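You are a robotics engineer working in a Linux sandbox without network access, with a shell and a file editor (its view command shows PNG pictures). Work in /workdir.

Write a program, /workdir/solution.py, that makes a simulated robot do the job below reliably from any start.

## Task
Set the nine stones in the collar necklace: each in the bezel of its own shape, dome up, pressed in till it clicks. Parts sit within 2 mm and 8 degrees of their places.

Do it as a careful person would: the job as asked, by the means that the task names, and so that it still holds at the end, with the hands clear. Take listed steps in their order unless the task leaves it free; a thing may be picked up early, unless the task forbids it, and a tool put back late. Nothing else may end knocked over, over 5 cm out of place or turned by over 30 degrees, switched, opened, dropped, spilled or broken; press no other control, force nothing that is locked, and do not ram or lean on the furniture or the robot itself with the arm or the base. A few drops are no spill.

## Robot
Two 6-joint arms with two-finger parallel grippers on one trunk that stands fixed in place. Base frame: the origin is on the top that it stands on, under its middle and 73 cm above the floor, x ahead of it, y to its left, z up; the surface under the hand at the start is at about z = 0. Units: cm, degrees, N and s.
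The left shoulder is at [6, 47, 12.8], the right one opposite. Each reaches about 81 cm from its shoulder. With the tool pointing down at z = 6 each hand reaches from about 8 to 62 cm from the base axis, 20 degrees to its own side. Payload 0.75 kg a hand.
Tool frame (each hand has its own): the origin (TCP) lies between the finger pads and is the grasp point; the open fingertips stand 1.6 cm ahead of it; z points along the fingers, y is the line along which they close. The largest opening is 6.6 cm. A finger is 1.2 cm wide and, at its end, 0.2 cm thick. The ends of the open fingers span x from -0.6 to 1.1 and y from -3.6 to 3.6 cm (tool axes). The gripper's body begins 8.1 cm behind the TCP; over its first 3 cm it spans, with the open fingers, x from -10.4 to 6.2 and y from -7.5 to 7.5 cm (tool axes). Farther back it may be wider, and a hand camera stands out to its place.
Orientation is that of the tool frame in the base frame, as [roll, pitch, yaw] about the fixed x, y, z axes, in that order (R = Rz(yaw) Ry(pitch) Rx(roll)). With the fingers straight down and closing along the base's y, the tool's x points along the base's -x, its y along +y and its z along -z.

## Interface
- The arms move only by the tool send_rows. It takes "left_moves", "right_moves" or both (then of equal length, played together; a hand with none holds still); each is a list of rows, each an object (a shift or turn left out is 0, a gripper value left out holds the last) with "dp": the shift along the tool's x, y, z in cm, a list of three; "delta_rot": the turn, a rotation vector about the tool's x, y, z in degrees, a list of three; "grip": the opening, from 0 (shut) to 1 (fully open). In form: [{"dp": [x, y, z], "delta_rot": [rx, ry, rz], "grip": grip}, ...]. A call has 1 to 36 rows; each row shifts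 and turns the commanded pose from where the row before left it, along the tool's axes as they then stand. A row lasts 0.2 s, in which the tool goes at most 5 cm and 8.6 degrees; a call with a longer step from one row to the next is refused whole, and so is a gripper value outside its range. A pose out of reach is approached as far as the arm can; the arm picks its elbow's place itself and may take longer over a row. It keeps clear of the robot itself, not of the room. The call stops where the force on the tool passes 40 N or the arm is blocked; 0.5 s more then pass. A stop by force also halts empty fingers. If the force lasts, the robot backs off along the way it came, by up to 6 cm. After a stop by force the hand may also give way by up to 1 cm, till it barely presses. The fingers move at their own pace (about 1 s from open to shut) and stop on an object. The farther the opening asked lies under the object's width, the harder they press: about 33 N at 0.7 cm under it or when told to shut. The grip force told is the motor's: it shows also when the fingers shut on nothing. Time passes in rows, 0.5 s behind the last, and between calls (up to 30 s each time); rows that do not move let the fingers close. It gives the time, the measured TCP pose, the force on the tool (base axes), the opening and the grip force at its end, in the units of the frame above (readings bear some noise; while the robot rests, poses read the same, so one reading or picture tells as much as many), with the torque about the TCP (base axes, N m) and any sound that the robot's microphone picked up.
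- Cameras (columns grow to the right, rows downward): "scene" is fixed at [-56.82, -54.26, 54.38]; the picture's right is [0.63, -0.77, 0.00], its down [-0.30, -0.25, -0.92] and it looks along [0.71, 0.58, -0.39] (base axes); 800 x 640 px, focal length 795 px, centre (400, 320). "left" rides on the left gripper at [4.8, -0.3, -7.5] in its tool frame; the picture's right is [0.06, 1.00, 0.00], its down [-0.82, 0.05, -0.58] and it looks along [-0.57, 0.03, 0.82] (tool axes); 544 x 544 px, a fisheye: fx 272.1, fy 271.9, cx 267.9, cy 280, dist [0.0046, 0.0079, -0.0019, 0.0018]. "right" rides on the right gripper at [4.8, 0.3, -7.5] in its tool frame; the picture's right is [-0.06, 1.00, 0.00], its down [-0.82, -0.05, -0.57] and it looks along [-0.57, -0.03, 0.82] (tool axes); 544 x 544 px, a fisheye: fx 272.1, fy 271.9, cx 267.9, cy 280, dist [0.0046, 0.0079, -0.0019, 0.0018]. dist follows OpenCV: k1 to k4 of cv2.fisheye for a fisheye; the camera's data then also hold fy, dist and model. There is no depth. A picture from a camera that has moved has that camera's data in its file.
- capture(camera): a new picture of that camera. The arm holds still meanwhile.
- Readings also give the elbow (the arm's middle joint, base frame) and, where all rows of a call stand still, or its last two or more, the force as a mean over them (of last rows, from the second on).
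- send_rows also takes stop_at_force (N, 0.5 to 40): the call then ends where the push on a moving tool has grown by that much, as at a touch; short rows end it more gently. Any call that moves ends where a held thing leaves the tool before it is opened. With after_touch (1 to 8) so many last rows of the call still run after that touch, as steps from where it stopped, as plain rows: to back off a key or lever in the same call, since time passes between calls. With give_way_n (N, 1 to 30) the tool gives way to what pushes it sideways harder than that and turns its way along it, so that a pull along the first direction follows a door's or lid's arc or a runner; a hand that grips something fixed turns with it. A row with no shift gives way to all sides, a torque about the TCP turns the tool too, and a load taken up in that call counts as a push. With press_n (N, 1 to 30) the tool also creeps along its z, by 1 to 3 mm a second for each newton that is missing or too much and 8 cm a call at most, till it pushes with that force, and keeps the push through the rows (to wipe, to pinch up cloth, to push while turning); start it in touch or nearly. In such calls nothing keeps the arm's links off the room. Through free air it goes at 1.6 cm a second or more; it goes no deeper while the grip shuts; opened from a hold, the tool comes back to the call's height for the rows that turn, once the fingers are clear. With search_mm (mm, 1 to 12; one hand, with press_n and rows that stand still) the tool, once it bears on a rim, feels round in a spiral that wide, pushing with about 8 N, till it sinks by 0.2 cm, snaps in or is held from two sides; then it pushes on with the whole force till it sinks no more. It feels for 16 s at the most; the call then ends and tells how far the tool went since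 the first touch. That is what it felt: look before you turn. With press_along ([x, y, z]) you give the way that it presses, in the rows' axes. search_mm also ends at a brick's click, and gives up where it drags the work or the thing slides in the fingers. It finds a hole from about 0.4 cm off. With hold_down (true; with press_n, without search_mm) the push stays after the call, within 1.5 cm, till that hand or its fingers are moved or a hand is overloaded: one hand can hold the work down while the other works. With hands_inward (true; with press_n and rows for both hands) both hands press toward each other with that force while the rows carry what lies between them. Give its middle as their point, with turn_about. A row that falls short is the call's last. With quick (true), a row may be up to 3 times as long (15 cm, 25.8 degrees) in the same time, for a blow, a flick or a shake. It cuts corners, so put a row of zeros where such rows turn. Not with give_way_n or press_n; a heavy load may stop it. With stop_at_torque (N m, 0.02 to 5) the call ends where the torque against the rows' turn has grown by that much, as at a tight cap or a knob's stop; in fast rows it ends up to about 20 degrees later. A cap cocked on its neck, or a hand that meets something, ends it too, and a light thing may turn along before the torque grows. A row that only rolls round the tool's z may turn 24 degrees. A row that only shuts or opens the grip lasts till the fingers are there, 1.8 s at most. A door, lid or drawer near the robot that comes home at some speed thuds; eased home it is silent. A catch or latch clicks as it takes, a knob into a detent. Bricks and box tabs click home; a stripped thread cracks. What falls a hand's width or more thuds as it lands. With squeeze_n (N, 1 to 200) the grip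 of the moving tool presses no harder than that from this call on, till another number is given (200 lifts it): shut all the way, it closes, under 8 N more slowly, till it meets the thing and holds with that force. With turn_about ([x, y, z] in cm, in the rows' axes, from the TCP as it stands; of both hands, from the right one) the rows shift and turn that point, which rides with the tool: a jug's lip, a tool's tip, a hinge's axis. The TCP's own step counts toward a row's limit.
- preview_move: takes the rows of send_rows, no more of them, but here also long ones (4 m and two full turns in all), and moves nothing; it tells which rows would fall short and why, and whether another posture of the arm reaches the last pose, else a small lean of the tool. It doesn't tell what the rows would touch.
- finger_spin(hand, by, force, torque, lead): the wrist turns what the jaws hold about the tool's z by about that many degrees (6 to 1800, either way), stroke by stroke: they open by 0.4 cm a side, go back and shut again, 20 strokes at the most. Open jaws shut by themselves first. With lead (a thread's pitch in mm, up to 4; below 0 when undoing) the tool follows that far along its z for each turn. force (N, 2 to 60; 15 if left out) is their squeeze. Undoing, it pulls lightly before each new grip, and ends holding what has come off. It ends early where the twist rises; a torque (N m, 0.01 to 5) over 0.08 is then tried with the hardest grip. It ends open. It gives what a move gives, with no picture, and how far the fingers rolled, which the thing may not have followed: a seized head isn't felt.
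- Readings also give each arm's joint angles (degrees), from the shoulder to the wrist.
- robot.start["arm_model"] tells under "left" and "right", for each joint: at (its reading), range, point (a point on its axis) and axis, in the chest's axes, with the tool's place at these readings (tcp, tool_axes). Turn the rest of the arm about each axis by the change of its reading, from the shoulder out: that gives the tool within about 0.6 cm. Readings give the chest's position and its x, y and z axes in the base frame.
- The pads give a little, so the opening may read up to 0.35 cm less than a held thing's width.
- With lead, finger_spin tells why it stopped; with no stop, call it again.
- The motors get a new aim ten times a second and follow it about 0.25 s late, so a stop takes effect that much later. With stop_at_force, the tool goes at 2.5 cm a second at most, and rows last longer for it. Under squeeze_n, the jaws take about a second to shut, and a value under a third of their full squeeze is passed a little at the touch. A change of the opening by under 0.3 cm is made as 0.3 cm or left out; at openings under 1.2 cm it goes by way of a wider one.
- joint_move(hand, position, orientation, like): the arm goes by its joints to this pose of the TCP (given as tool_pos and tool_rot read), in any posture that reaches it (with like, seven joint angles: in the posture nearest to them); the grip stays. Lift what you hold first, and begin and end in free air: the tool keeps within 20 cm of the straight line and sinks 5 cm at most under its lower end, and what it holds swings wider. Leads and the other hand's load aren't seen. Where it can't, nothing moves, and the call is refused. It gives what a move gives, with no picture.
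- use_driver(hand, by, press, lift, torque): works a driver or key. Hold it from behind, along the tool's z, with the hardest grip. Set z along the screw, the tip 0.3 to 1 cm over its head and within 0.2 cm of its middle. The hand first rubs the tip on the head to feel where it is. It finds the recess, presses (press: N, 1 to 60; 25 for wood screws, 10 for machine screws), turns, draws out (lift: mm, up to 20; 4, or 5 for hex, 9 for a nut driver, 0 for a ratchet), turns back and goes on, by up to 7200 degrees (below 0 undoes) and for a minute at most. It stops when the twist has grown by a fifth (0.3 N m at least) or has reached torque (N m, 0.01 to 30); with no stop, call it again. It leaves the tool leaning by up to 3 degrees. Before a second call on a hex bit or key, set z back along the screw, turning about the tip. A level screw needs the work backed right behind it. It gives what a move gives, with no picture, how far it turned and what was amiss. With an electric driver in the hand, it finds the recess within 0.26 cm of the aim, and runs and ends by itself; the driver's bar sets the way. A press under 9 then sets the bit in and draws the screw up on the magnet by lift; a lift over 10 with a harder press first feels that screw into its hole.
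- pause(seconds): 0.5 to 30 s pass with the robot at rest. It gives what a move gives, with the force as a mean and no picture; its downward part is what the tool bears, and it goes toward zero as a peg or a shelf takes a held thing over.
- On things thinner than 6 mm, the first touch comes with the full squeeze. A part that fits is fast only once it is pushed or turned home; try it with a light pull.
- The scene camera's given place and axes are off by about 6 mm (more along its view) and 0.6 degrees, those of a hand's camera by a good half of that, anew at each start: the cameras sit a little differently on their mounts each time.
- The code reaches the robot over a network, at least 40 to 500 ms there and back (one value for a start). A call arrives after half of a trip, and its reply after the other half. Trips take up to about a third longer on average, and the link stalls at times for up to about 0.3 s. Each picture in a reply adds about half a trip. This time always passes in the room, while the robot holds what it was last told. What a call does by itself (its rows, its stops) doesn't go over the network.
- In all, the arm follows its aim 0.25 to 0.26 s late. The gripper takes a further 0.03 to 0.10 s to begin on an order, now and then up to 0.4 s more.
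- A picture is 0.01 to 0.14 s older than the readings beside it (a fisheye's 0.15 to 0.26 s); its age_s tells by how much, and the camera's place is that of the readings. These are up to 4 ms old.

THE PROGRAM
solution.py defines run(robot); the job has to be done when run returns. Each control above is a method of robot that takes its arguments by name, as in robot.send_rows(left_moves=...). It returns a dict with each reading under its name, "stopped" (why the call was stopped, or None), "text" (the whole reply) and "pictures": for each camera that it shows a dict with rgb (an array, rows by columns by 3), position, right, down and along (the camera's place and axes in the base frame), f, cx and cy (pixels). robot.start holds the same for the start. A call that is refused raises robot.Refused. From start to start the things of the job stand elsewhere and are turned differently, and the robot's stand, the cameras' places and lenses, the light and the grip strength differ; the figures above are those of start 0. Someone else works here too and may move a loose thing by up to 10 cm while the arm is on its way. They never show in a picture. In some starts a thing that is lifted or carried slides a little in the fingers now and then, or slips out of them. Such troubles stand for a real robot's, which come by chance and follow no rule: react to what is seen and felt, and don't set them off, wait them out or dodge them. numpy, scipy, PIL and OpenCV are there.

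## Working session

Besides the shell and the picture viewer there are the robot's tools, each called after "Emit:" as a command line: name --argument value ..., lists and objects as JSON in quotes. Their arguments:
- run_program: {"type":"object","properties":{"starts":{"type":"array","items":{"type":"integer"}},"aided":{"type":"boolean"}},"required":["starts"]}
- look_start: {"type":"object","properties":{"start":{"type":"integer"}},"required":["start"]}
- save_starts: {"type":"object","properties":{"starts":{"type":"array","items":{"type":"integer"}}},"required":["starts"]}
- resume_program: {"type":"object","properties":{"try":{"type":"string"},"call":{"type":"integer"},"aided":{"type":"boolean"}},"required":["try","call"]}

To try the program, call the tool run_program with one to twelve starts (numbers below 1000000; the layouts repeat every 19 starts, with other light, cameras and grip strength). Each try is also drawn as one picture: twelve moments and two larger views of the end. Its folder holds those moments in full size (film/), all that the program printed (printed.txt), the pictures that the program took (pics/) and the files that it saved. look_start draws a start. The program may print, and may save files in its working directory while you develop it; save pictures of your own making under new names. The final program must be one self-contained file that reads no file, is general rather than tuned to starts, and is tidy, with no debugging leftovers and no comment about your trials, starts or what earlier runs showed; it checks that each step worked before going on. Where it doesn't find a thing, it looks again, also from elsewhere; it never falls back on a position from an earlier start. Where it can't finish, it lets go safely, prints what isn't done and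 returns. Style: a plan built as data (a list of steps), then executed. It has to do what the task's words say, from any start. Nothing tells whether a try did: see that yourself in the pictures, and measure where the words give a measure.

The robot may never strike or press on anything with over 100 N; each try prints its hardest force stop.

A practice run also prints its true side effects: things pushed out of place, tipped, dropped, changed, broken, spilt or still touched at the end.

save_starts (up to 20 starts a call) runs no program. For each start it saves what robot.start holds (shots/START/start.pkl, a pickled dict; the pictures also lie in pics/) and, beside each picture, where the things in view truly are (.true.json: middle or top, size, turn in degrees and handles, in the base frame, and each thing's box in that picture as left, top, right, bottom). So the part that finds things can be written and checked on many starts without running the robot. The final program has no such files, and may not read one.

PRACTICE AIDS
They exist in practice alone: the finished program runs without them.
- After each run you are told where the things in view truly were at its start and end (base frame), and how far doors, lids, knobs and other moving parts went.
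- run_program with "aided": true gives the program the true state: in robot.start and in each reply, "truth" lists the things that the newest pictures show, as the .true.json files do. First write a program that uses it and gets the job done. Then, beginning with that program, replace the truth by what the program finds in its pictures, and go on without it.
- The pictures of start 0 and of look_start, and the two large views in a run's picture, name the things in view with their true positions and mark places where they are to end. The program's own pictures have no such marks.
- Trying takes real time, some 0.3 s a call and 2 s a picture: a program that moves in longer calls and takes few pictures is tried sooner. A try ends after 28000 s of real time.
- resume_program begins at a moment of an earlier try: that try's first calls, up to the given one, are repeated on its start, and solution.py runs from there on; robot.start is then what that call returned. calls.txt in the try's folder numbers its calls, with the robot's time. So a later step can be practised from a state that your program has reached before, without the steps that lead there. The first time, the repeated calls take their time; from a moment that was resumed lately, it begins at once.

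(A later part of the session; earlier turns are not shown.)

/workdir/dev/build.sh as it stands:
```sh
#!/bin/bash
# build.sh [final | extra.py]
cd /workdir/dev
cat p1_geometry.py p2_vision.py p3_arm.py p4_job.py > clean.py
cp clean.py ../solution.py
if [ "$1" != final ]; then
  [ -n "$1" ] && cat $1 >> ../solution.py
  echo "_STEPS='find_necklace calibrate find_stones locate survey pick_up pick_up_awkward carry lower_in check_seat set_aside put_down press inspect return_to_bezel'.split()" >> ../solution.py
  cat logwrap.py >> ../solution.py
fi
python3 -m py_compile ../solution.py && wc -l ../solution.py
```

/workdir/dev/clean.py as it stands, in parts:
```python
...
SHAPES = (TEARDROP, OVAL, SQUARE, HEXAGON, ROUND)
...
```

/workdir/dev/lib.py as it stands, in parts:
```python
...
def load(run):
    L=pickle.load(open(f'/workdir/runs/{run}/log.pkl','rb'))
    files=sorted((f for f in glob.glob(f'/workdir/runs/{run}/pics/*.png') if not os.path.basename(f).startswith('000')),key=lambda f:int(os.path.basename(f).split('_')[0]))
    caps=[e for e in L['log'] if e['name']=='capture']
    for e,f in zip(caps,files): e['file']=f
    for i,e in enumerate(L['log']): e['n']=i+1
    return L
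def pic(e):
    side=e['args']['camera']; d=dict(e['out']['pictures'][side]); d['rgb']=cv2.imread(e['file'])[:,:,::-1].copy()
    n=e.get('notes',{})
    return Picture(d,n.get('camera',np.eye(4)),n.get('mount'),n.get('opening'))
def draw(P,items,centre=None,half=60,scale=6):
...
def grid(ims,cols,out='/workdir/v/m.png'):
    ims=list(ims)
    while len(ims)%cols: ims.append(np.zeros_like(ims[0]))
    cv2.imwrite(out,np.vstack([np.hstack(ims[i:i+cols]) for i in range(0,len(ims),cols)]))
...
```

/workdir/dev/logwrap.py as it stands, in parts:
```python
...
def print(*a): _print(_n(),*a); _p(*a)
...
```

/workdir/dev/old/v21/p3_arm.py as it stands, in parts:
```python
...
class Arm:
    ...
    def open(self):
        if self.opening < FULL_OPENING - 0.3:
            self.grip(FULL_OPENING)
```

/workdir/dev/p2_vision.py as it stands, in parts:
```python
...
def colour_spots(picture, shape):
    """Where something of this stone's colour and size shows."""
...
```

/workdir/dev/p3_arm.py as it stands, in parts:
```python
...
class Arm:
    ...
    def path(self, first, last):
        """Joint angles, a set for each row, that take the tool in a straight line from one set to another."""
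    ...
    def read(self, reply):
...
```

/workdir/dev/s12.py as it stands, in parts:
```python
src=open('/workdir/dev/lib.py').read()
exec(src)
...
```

```bash
cd /workdir/dev; ./build.sh
```

```text
1614 ../solution.py
```

Emit:
run_program --starts '[114014,190008,95013]'

```text
start 114014: the program ran to its end; ended at 464 s after 360 calls; force stops 0; side effects: none; picture: runs/024_start114014/film.png
truly, at the start (base frame, cm): teardrop stone middle [32.0, -21.5, 1.6], turned 139.0 degrees; oval stone middle [21.0, 10.2, 1.6], turned 155.0 degrees; oval stone middle [24.4, -25.2, 1.6], turned -97.0 degrees; square stone middle [23.0, -19.3, 1.6], turned 152.0 degrees; square stone middle [11.6, 19.7, 1.6], turned -45.0 degrees; hexagonal stone middle [15.0, 11.4, 1.6], turned -149.0 degrees; hexagonal stone middle [15.5, -21.6, 1.6], turned -137.0 degrees; round stone middle [33.8, 15.9, 1.6], turned -63.0 degrees; round stone middle [15.0, -27.5, 1.6], turned -90.0 degrees
truly, at the end (base frame, cm): teardrop stone middle [16.7, -5.5, 3.3], turned -92.0 degrees; oval stone middle [17.8, -2.3, 3.3], turned -89.0 degrees; oval stone middle [17.8, -8.7, 3.3], turned -90.0 degrees; square stone middle [19.7, -11.2, 3.3], turned -90.0 degrees; square stone middle [19.7, 0.2, 3.3], turned 1.0 degrees; hexagonal stone middle [22.3, 1.7, 3.3], turned -31.0 degrees; hexagonal stone middle [22.3, -12.7, 3.3], turned -90.0 degrees; round stone middle [25.2, 2.1, 3.3], turned -75.0 degrees; round stone middle [25.2, -13.1, 3.3], turned -73.0 degrees
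#360 t=464 9 of 9 stones are set.
#360 t=464 wall 1037 in pictures 327 n 34 in moves 691 clock 463.5

start 190008: the program ran to its end; ended at 1012 s after 707 calls; force stops 0; side effects: none; picture: runs/024_start190008/film.png
truly, at the start (base frame, cm): teardrop stone middle [22.5, -12.0, 1.6], turned -55.0 degrees; oval stone middle [20.9, 30.8, 1.6], turned 39.0 degrees; oval stone middle [17.4, -4.4, 1.6], turned -178.0 degrees; square stone middle [27.9, -10.3, 1.6], turned -65.0 degrees; square stone middle [13.4, 34.1, 1.6], turned -137.0 degrees; hexagonal stone middle [26.6, 24.5, 1.6], turned 174.0 degrees; hexagonal stone middle [28.1, -5.1, 1.6], turned -23.0 degrees; round stone middle [31.5, 24.0, 1.6], turned 13.0 degrees; round stone middle [15.0, -12.5, 1.6], turned -90.0 degrees; collar necklace middle [22.5, 9.5, 1.9], turned -90.0 degrees; grey bead board middle [22.5, 9.5, 0.6], turned -90.0 degrees
truly, at the end (base frame, cm): teardrop stone middle [16.7, 9.5, 3.3], turned -90.0 degrees; oval stone middle [17.8, 12.7, 3.3], turned -90.0 degrees; oval stone middle [17.8, 6.3, 3.3], turned 90.0 degrees; square stone middle [19.7, 3.8, 3.3], turned -89.0 degrees; square stone middle [19.7, 15.3, 3.3], turned 0.0 degrees; hexagonal stone middle [22.4, 16.7, 3.3], turned 150.0 degrees; hexagonal stone middle [22.4, 2.3, 3.3], turned -91.0 degrees; round stone middle [25.2, 17.1, 3.3], turned -1.0 degrees; round stone middle [25.2, 1.9, 3.3], turned -96.0 degrees; collar necklace middle [22.5, 9.5, 1.9], turned -90.0 degrees; grey bead board middle [22.5, 9.5, 0.6], turned -90.0 degrees
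#63 t=99 Setback: the hexagonal stone isn't where it was.
#89 t=140 survey hexagonal 5 views; middle [27.99 -5.39  1.41] tilt 6 towards -15 misfit 0.041
#100 t=155 Setback: the right hand came down on something.
#127 t=193 survey hexagonal 5 views; middle [27.93 -5.43  1.4 ] tilt 0 towards -37 misfit 0.022
#138 t=208 Setback: the right hand came down on something.
#165 t=245 survey hexagonal 5 views; middle [27.95 -5.42  1.41] tilt 4 towards -19 misfit 0.020
#169 t=249 Setback: the hexagonal stone isn't where it was.
#195 t=287 survey hexagonal 5 views; middle [27.96 -5.39  1.47] tilt 7 towards 67 misfit 0.031
#199 t=291 Setback: the hexagonal stone isn't where it was.
#225 t=329 survey hexagonal 5 views; middle [27.93 -5.41  1.39] tilt 5 towards 3 misfit 0.023
#229 t=333 Setback: the hexagonal stone isn't where it was.
#255 t=372 survey hexagonal 5 views; middle [27.97 -5.41  1.41] tilt 5 towards 58 misfit 0.032
#259 t=376 Setback: the hexagonal stone isn't where it was.
#285 t=414 survey hexagonal 5 views; middle [27.95 -5.39  1.49] tilt 10 towards 125 misfit 0.044
#285 t=414 Setback: the hexagonal stone lies awkwardly.
#326 t=476 survey hexagonal 4 views; middle [24.73  6.86  3.11] tilt 2 towards -40 misfit 0.024
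#626 t=898 survey hexagonal 5 views; middle [26.26 24.27  1.45] tilt 1 towards 45 misfit 0.032
#707 t=1012 9 of 9 stones are set.
#707 t=1012 wall 1860 in pictures 811 n 92 in moves 1009 clock 1011.5

start 95013: the program ran to its end; ended at 875 s after 502 calls; force stops 0; side effects: none; picture: runs/024_start95013/film.png
truly, at the start (base frame, cm): teardrop stone middle [20.3, -27.1, 1.6], turned -163.0 degrees; oval stone middle [30.0, 13.8, 1.6], turned -50.0 degrees; oval stone middle [19.9, -19.4, 1.6], turned 41.0 degrees; square stone middle [33.6, -19.9, 1.6], turned 176.0 degrees; square stone middle [14.4, 24.8, 0.7], turned -124.0 degrees; hexagonal stone middle [21.4, 14.1, 1.6], turned -37.0 degrees; hexagonal stone middle [29.2, -22.8, 1.6], turned 30.0 degrees; round stone middle [25.5, 7.9, 1.6], turned -40.0 degrees; round stone middle [15.0, -27.5, 1.6], turned -90.0 degrees; collar necklace middle [22.5, -5.5, 1.9], turned -90.0 degrees; grey bead board middle [22.5, -5.5, 0.6], turned -90.0 degrees
truly, at the end (base frame, cm): teardrop stone middle [16.7, -5.5, 3.3], turned -92.0 degrees; oval stone middle [17.8, -2.3, 3.3], turned 89.0 degrees; oval stone middle [17.8, -8.7, 3.3], turned 90.0 degrees; square stone middle [19.7, -11.2, 3.3], turned -179.0 degrees; square stone middle [19.7, 0.2, 3.3], turned 90.0 degrees; hexagonal stone middle [22.4, 1.7, 3.3], turned 90.0 degrees; hexagonal stone middle [22.4, -12.7, 3.3], turned 89.0 degrees; round stone middle [25.2, 2.1, 3.3], turned -83.0 degrees; round stone middle [25.2, -13.1, 3.3], turned -73.0 degrees
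#119 t=217 Setback: the right hand came down on something.
#127 t=229 Setback: the oval stone isn't where it was.
#149 t=258 Setback: the oval stone isn't where it was.
#173 t=302 survey square 5 views; middle [ 34.92 -19.74   1.35] tilt 3 towards 77 misfit 0.031
#313 t=542 survey oval 5 views; middle [30.16 13.9   1.45] tilt 1 towards -128 misfit 0.022
#378 t=656 survey square 4 views; middle [14.02 24.07  0.65] tilt 1 towards 55 misfit 0.019
#502 t=875 9 of 9 stones are set.
#502 t=875 wall 1508 in pictures 514 n 55 in moves 969 clock 875.2
```

```bash
cd /workdir/runs/024_start190008; grep -n "measure_stone hex\|Setback\|^survey" trace.txt | cut -c1-150 | head -40; echo; n=$(grep -n "came down" trace.txt | head -1 | cut -d: -f1); sed -n "$((n-12)),$((n))p" trace.txt | cut -c1-170; echo; grep -n "calib\|mount" trace.txt | grep " r " | head -8 | cut -c1-170
```

```text
68:   #63 t=99 measure_stone hexagonal match 0.59 [27.77 -5.34  0.01  0.    0.    7.25]
69:Setback: the hexagonal stone isn't where it was.
80:survey hexagonal 5 views; middle [27.99 -5.39  1.41] tilt 6 towards -15 misfit 0.041
83:   #93 t=144 measure_stone hexagonal match 0.66 [28.06 -5.64  0.    0.    0.    7.13]
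89:Setback: the right hand came down on something.
101:survey hexagonal 5 views; middle [27.93 -5.43  1.4 ] tilt 0 towards -37 misfit 0.022
104:   #131 t=196 measure_stone hexagonal match 0.60 [28.02 -5.63  0.01  0.    0.   11.25]
110:Setback: the right hand came down on something.
122:survey hexagonal 5 views; middle [27.95 -5.42  1.41] tilt 4 towards -19 misfit 0.020
125:   #169 t=249 measure_stone hexagonal match 0.58 [28.03 -5.62  0.01  0.    0.    5.71]
126:Setback: the hexagonal stone isn't where it was.
137:survey hexagonal 5 views; middle [27.96 -5.39  1.47] tilt 7 towards 67 misfit 0.031
140:   #199 t=291 measure_stone hexagonal match 0.53 [28.06 -5.63  0.01  0.    0.    5.9 ]
141:Setback: the hexagonal stone isn't where it was.
152:survey hexagonal 5 views; middle [27.93 -5.41  1.39] tilt 5 towards 3 misfit 0.023
155:   #229 t=333 measure_stone hexagonal match 0.59 [27.86 -5.67  0.02  0.    0.    7.31]
156:Setback: the hexagonal stone isn't where it was.
167:survey hexagonal 5 views; middle [27.97 -5.41  1.41] tilt 5 towards 58 misfit 0.032
170:   #259 t=376 measure_stone hexagonal match 0.57 [28.04 -5.65  0.01  0.    0.   60.25]
171:Setback: the hexagonal stone isn't where it was.
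182:survey hexagonal 5 views; middle [27.95 -5.39  1.49] tilt 10 towards 125 misfit 0.044
183:Setback: the hexagonal stone lies awkwardly.
211:survey hexagonal 4 views; middle [24.73  6.86  3.11] tilt 2 towards -40 misfit 0.024
214:   #330 t=480 measure_stone hexagonal match 0.84 [24.69  6.78  2.46  0.    0.    5.55]
518:survey hexagonal 5 views; middle [26.26 24.27  1.45] tilt 1 towards 45 misfit 0.032
521:   #630 t=902 measure_stone hexagonal match 0.94 [26.27 24.24  0.92  0.    0.   22.12]

   #80 t=130 r move [24.12 -8.16  5.8 ] -144 err [-0.01 -0.03  0.07  0.02  0.07  0.48] F [ 3.3  6.1 -0.1] w 6.59
   #84 t=135 r move [24.12 -2.28  5.8 ] 144 err [ 0.06  0.01  0.02  0.   -0.07 -0.11] F [-3.3 -9.2 -0.4] w 6.59
   #88 t=140 r move [29.71 -0.47  5.8 ] 72 err [ 0.08  0.07 -0.03  0.1  -0.06  0.02] F [ 0.  -0.7  0.9] w 6.59
survey hexagonal 5 views; middle [27.99 -5.39  1.41] tilt 6 towards -15 misfit 0.041
#89 t=140 STEP locate  hexagonal right [27.93 -5.37  0.76] bezel 6
   #92 t=144 r move [27.93 -5.37  5.8 ] 87 err [-0.02  0.02 -0.05 -0.14 -0.11 -0.78] F [ 4.9  7.8 -0.7] w 6.59
   #93 t=144 measure_stone hexagonal match 0.66 [28.06 -5.64  0.    0.    0.    7.13]
#93 t=144 STEP pick_up  hexagonal right [28.06 -5.64  0.  ] bezel 6
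   #94 t=146 r grip 2.90 moved [ 0.07 -0.07 -0.  ] w 2.9 0.1
   #97 t=150 r move [28.06 -5.64  4.8 ] 157 err [ 0.02 -0.09 -0.06 -0.02  0.15 -0.37] F [0.  2.  2.2] w 2.9
   #98 t=152 r move [28.06 -5.64  1.75] 157 err [-0.08  0.11  0.2  -0.03 -0.15  0.11] F [0.7 0.2 1.3] w 2.9
   #100 t=155 r touch [27.99 -5.59  1.29] 157 err [ 0.01 -0.11 -0.03 -0.11  0.03  0.07] F [ 0.6  0.7 -3.6] w 2.9
Setback: the right hand came down on something.

16:   #18 t=33 r mount [ 4.18  0.14 -6.98] [(1.0, array([ 4.18,  0.14, -6.98]))]
17:   #18 t=33 r calib pts 405 match 0.86 pred miss [ 2.34 -1.6  -1.37 -2.74 -3.59 -0.11]
20:   #21 t=38 r mount [ 4.18  0.14 -6.98] [(0.67, array([ 4.19,  0.14, -6.97]))]
21:   #21 t=38 r calib pts 458 match 0.96 pred miss [-0.52 -0.11 -0.25 -0.31 -0.03 -0.26]
23:   #24 t=47 r mount [ 4.18  0.14 -6.98] [(0.81, array([ 4.18,  0.14, -6.96]))]
24:   #24 t=47 r calib pts 429 match 0.93 pred miss [ 0.02 -0.1  -0.07  0.18 -0.18 -0.08]
41:   #39 t=66 r calib pts 313 match 0.92 pred miss [ 0.05 -0.   -0.03  0.05 -0.07 -0.01]
51:   #46 t=76 r calib pts 298 match 0.91 pred miss [ 0.02  0.01 -0.02  0.08 -0.06 -0.08]
```

```bash
cd /workdir/runs/024_start95013; n=$(grep -n "came down" trace.txt | head -1 | cut -d: -f1); sed -n "$((n-11)),$((n+16))p" trace.txt | cut -c1-170
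```

```text
   #106 t=197 r move [18.77 -9.04  4.9 ] -2 err [-0.01  0.05 -0.06  0.1  -0.    0.16] F [-0.1 -1.5 -3. ] w 0.0
   #107 t=199 r move [18.77 -9.04  5.8 ] -2 err [-0.03  0.08 -0.04  0.21  0.04  0.25] F [-0.8 -1.1 -3.6] w 0.0
#107 t=199 STEP locate  square right [ 34.83 -19.55   0.9 ] bezel 4
   #108 t=201 r grip 6.60 moved [ 0.08 -0.03  0.09] w 6.6 0.1
   #111 t=206 r move [ 34.83 -19.55   5.8 ] -2 err [ 0.12 -0.02 -0.08  0.23 -0.08 -0.14] F [-4.8 -4.3 -0.5] w 6.6
   #112 t=206 measure_stone square match 0.69 [ 34.68 -19.79   0.03   0.     0.     3.96]
#112 t=206 STEP pick_up  square right [ 34.68 -19.79   0.03] bezel 4
   #113 t=209 r grip 2.80 moved [ 0.05  0.03 -0.04] w 2.79 0.0
   #116 t=212 r move [ 34.68 -19.79   4.8 ] 4 err [-0.1  -0.09 -0.14 -0.01  0.24 -0.24] F [0.5 0.7 2.1] w 2.79
   #117 t=214 r move [ 34.68 -19.79   1.78] 4 err [-0.02  0.06  0.04 -0.02  0.01 -0.01] F [1.4 0.5 2.8] w 2.79
   #119 t=217 r touch [ 34.61 -19.77   1.28] 4 err [ 0.08  0.01  0.03 -0.17  0.12  0.05] F [ 0.4 -0.3 -3.9] w 2.79
Setback: the right hand came down on something.
   #120 t=219 r grip 3.49 moved [0.12 0.05 0.09] w 3.5 0.0
   #121 t=221 r move [ 34.81 -19.72   2.6 ] 4 err [ 0.09  0.1   0.01 -0.05  0.06  0.02] F [ 0.1 -0.4 -4. ] w 3.5
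   #122 t=223 r move [ 34.9  -19.61   5.8 ] 4 err [ 0.1   0.04  0.12  0.13 -0.26  0.11] F [-0.7  0.1 -2.9] w 3.5
#122 t=223 STEP locate  oval right [ 10.43 -15.98   0.9 ] bezel 1
   #123 t=224 r grip 6.60 moved [ 0.01 -0.08  0.04] w 6.6 0.1
   #126 t=229 r move [ 10.43 -15.98   5.8 ] 5 err [-0.19 -0.18 -0.17 -0.32 -0.04  0.14] F [ 0.5 -6.5  0.1] w 6.6
Setback: the oval stone isn't where it was.
#127 t=229 STEP survey  oval right [  5.12 -12.9    0.9 ] bezel 1
   #130 t=234 r move [  5.12 -12.9    5.8 ] 5 err [ 0.08 -0.27  0.01 -0.07 -0.05  0.41] F [ 1.4 -5.2 -0.5] w 6.6
   #131 preview right hand would fall short: row 4 (row 4: the arm would meet the robot's body; short by 1.5 cm and 20.0 degrees; no cle
   #132 preview right hand would fall short: row 6 (row 6: the arm would meet the robot's body; short by 0.9 cm and 0.0 degrees; no clea
   #133 preview right hand would fall short: row 8 (row 8: the arm would meet the robot's body; short by 1.9 cm and 0.0 degrees; no clea
   #136 t=239 r move [ 10.12 -12.9    5.8 ] 0 err [ 0.03  0.04 -0.08 -0.08  0.17 -0.12] F [-1.6 -4.9 -0.8] w 6.6
   #140 t=246 r move [  6.66 -17.65   5.8 ] -72 err [ 0.01  0.11  0.06 -0.05  0.04  0.47] F [-1.1  5.9 -0.9] w 6.6
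   #144 t=252 r move [  1.07 -15.84   5.8 ] -144 err [-0.09  0.13 -0.03  0.02 -0.12 -0.1 ] F [ 1.2 -5.5 -0.3] w 6.6
   #148 t=258 r move [ 1.07 -9.96  5.8 ] 144 err [-0.11  0.14 -0.05  0.36 -0.12  0.2 ] F [ 0.6 -7.2 -0.1] w 6.6
```

```bash
cd /workdir/dev; cat > w1.py <<'E'
exec(open('/workdir/dev/lib.py').read())
ims=[]
for run,n in (('024_start190008',93),('024_start95013',112),('024_start95013',127)):
    e=load(run)['log'][n-1]; P=pic(e)
    items=[(s.outline,(0,255,0),'hull') for sh in SHAPES for s in colour_spots(P,sh)]
    im=draw(P,items,(272,272),272,0.75); cv2.putText(im,f'{run[9:]} #{n}',(5,20),0,0.6,(255,255,255),2); ims.append(im)
fs=sorted(glob.glob('/workdir/runs/023_start114014/pics/*_right.png'))
for f in (fs[7],fs[8],fs[14]):
    im=cv2.resize(cv2.imread(f),None,fx=.75,fy=.75); cv2.putText(im,'114014 '+os.path.basename(f)[:3],(5,20),0,0.6,(255,255,255),2); ims.append(im)
grid(ims,3,'/workdir/v/w.png'); print('ok')
E
python3 w1.py
```

```text
ok
```

View /workdir/v/w.png

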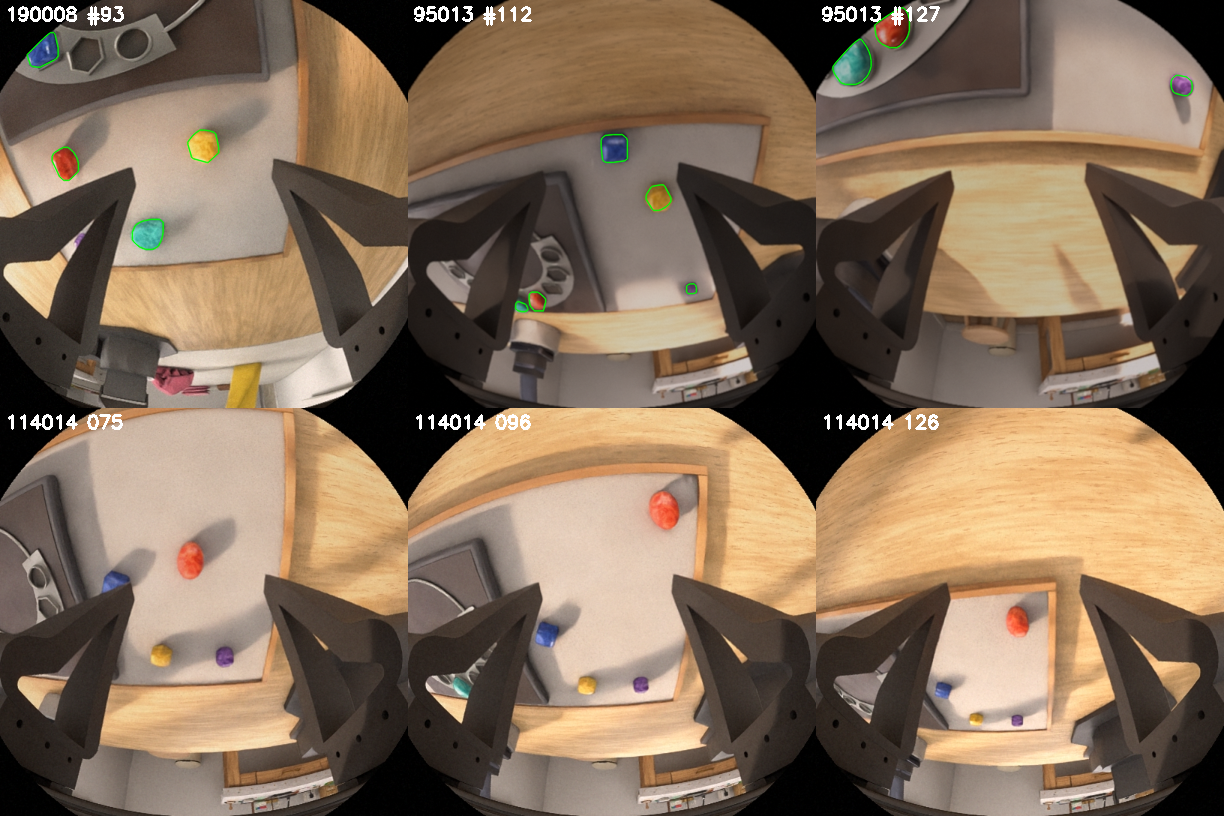

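```bash
cd /workdir && ls dev && wc -l dev/p*.py && grep -n "on_wood\|BOARD" dev/p*.py
```

```text
a.py
an1.py
an2.py
an3.py
an4.py
an5.py
b.py
ba.py
ba0.pkl
ba1.pkl
ba2.py
build.sh
cal.py
cal2.py
calpics.pkl
clean.py
col.py
collect.py
e1.py
e2.py
e3.py
ed.py
ev3.py
ev3_0.pkl
ev3_1.pkl
ev4.py
ev5.py
ev6.py
ev7.py
explib.py
fg.py
fing.pkl
fitlag.py
fitmesh.py
fitmesh2.py
inh2.py
inhand.py
kin.py
lib.py
logwrap.py
lookouts.pkl
mesh.pkl
mkres.py
mot.py
old
ov.py
p1_geometry.py
p2_vision.py
p3_arm.py
p4_job.py
plot.py
r1.py
r2.py
r3.py
r4.py
r5.py
r6.py
r7.py
r8.py
s1.py
s10.py
s11.py
s12.py
s2.py
s3.py
s4.py
s5.py
s6.py
s7.py
s8.py
s9.py
solution_dev_keep.py
st.py
stone.pkl
sv20.pkl
sv20b.pkl
sv20c.pkl
sv21.pkl
t1.py
t2.py
vis.py
w1.py
x1.py
x2.py
x3.py
x4.py
x5.py
x6.py
  231 dev/p1_geometry.py
  365 dev/p2_vision.py
  313 dev/p3_arm.py
  615 dev/p4_job.py
   13 dev/plot.py
 1537 total
dev/p1_geometry.py:106:BOARD_TOP, BOARD_RIM, PAD_TOP, PLATE_TOP, BEZEL_RIM, SEAT = 0.9, 1.2, 2.4, 2.58, 2.9, 2.6
dev/p2_vision.py:258:        point = picture.point_at(pixel, BOARD_TOP + 0.6)
dev/p2_vision.py:266:def on_wood(picture, shape, place):
dev/p4_job.py:10:BOARD_HALF = np.array([13.0, 27.0])
dev/p4_job.py:90:            return BOARD_TOP
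dev/p4_job.py:207:                spots.append((spot, foot_at(0) if place[2, 3] < 1 and on_wood(picture, shape, place) else place))
dev/p4_job.py:288:                  for frame, half, top in ((self.board, BOARD_HALF, BOARD_RIM), (self.necklace, PAD_HALF, PAD_TOP))
```

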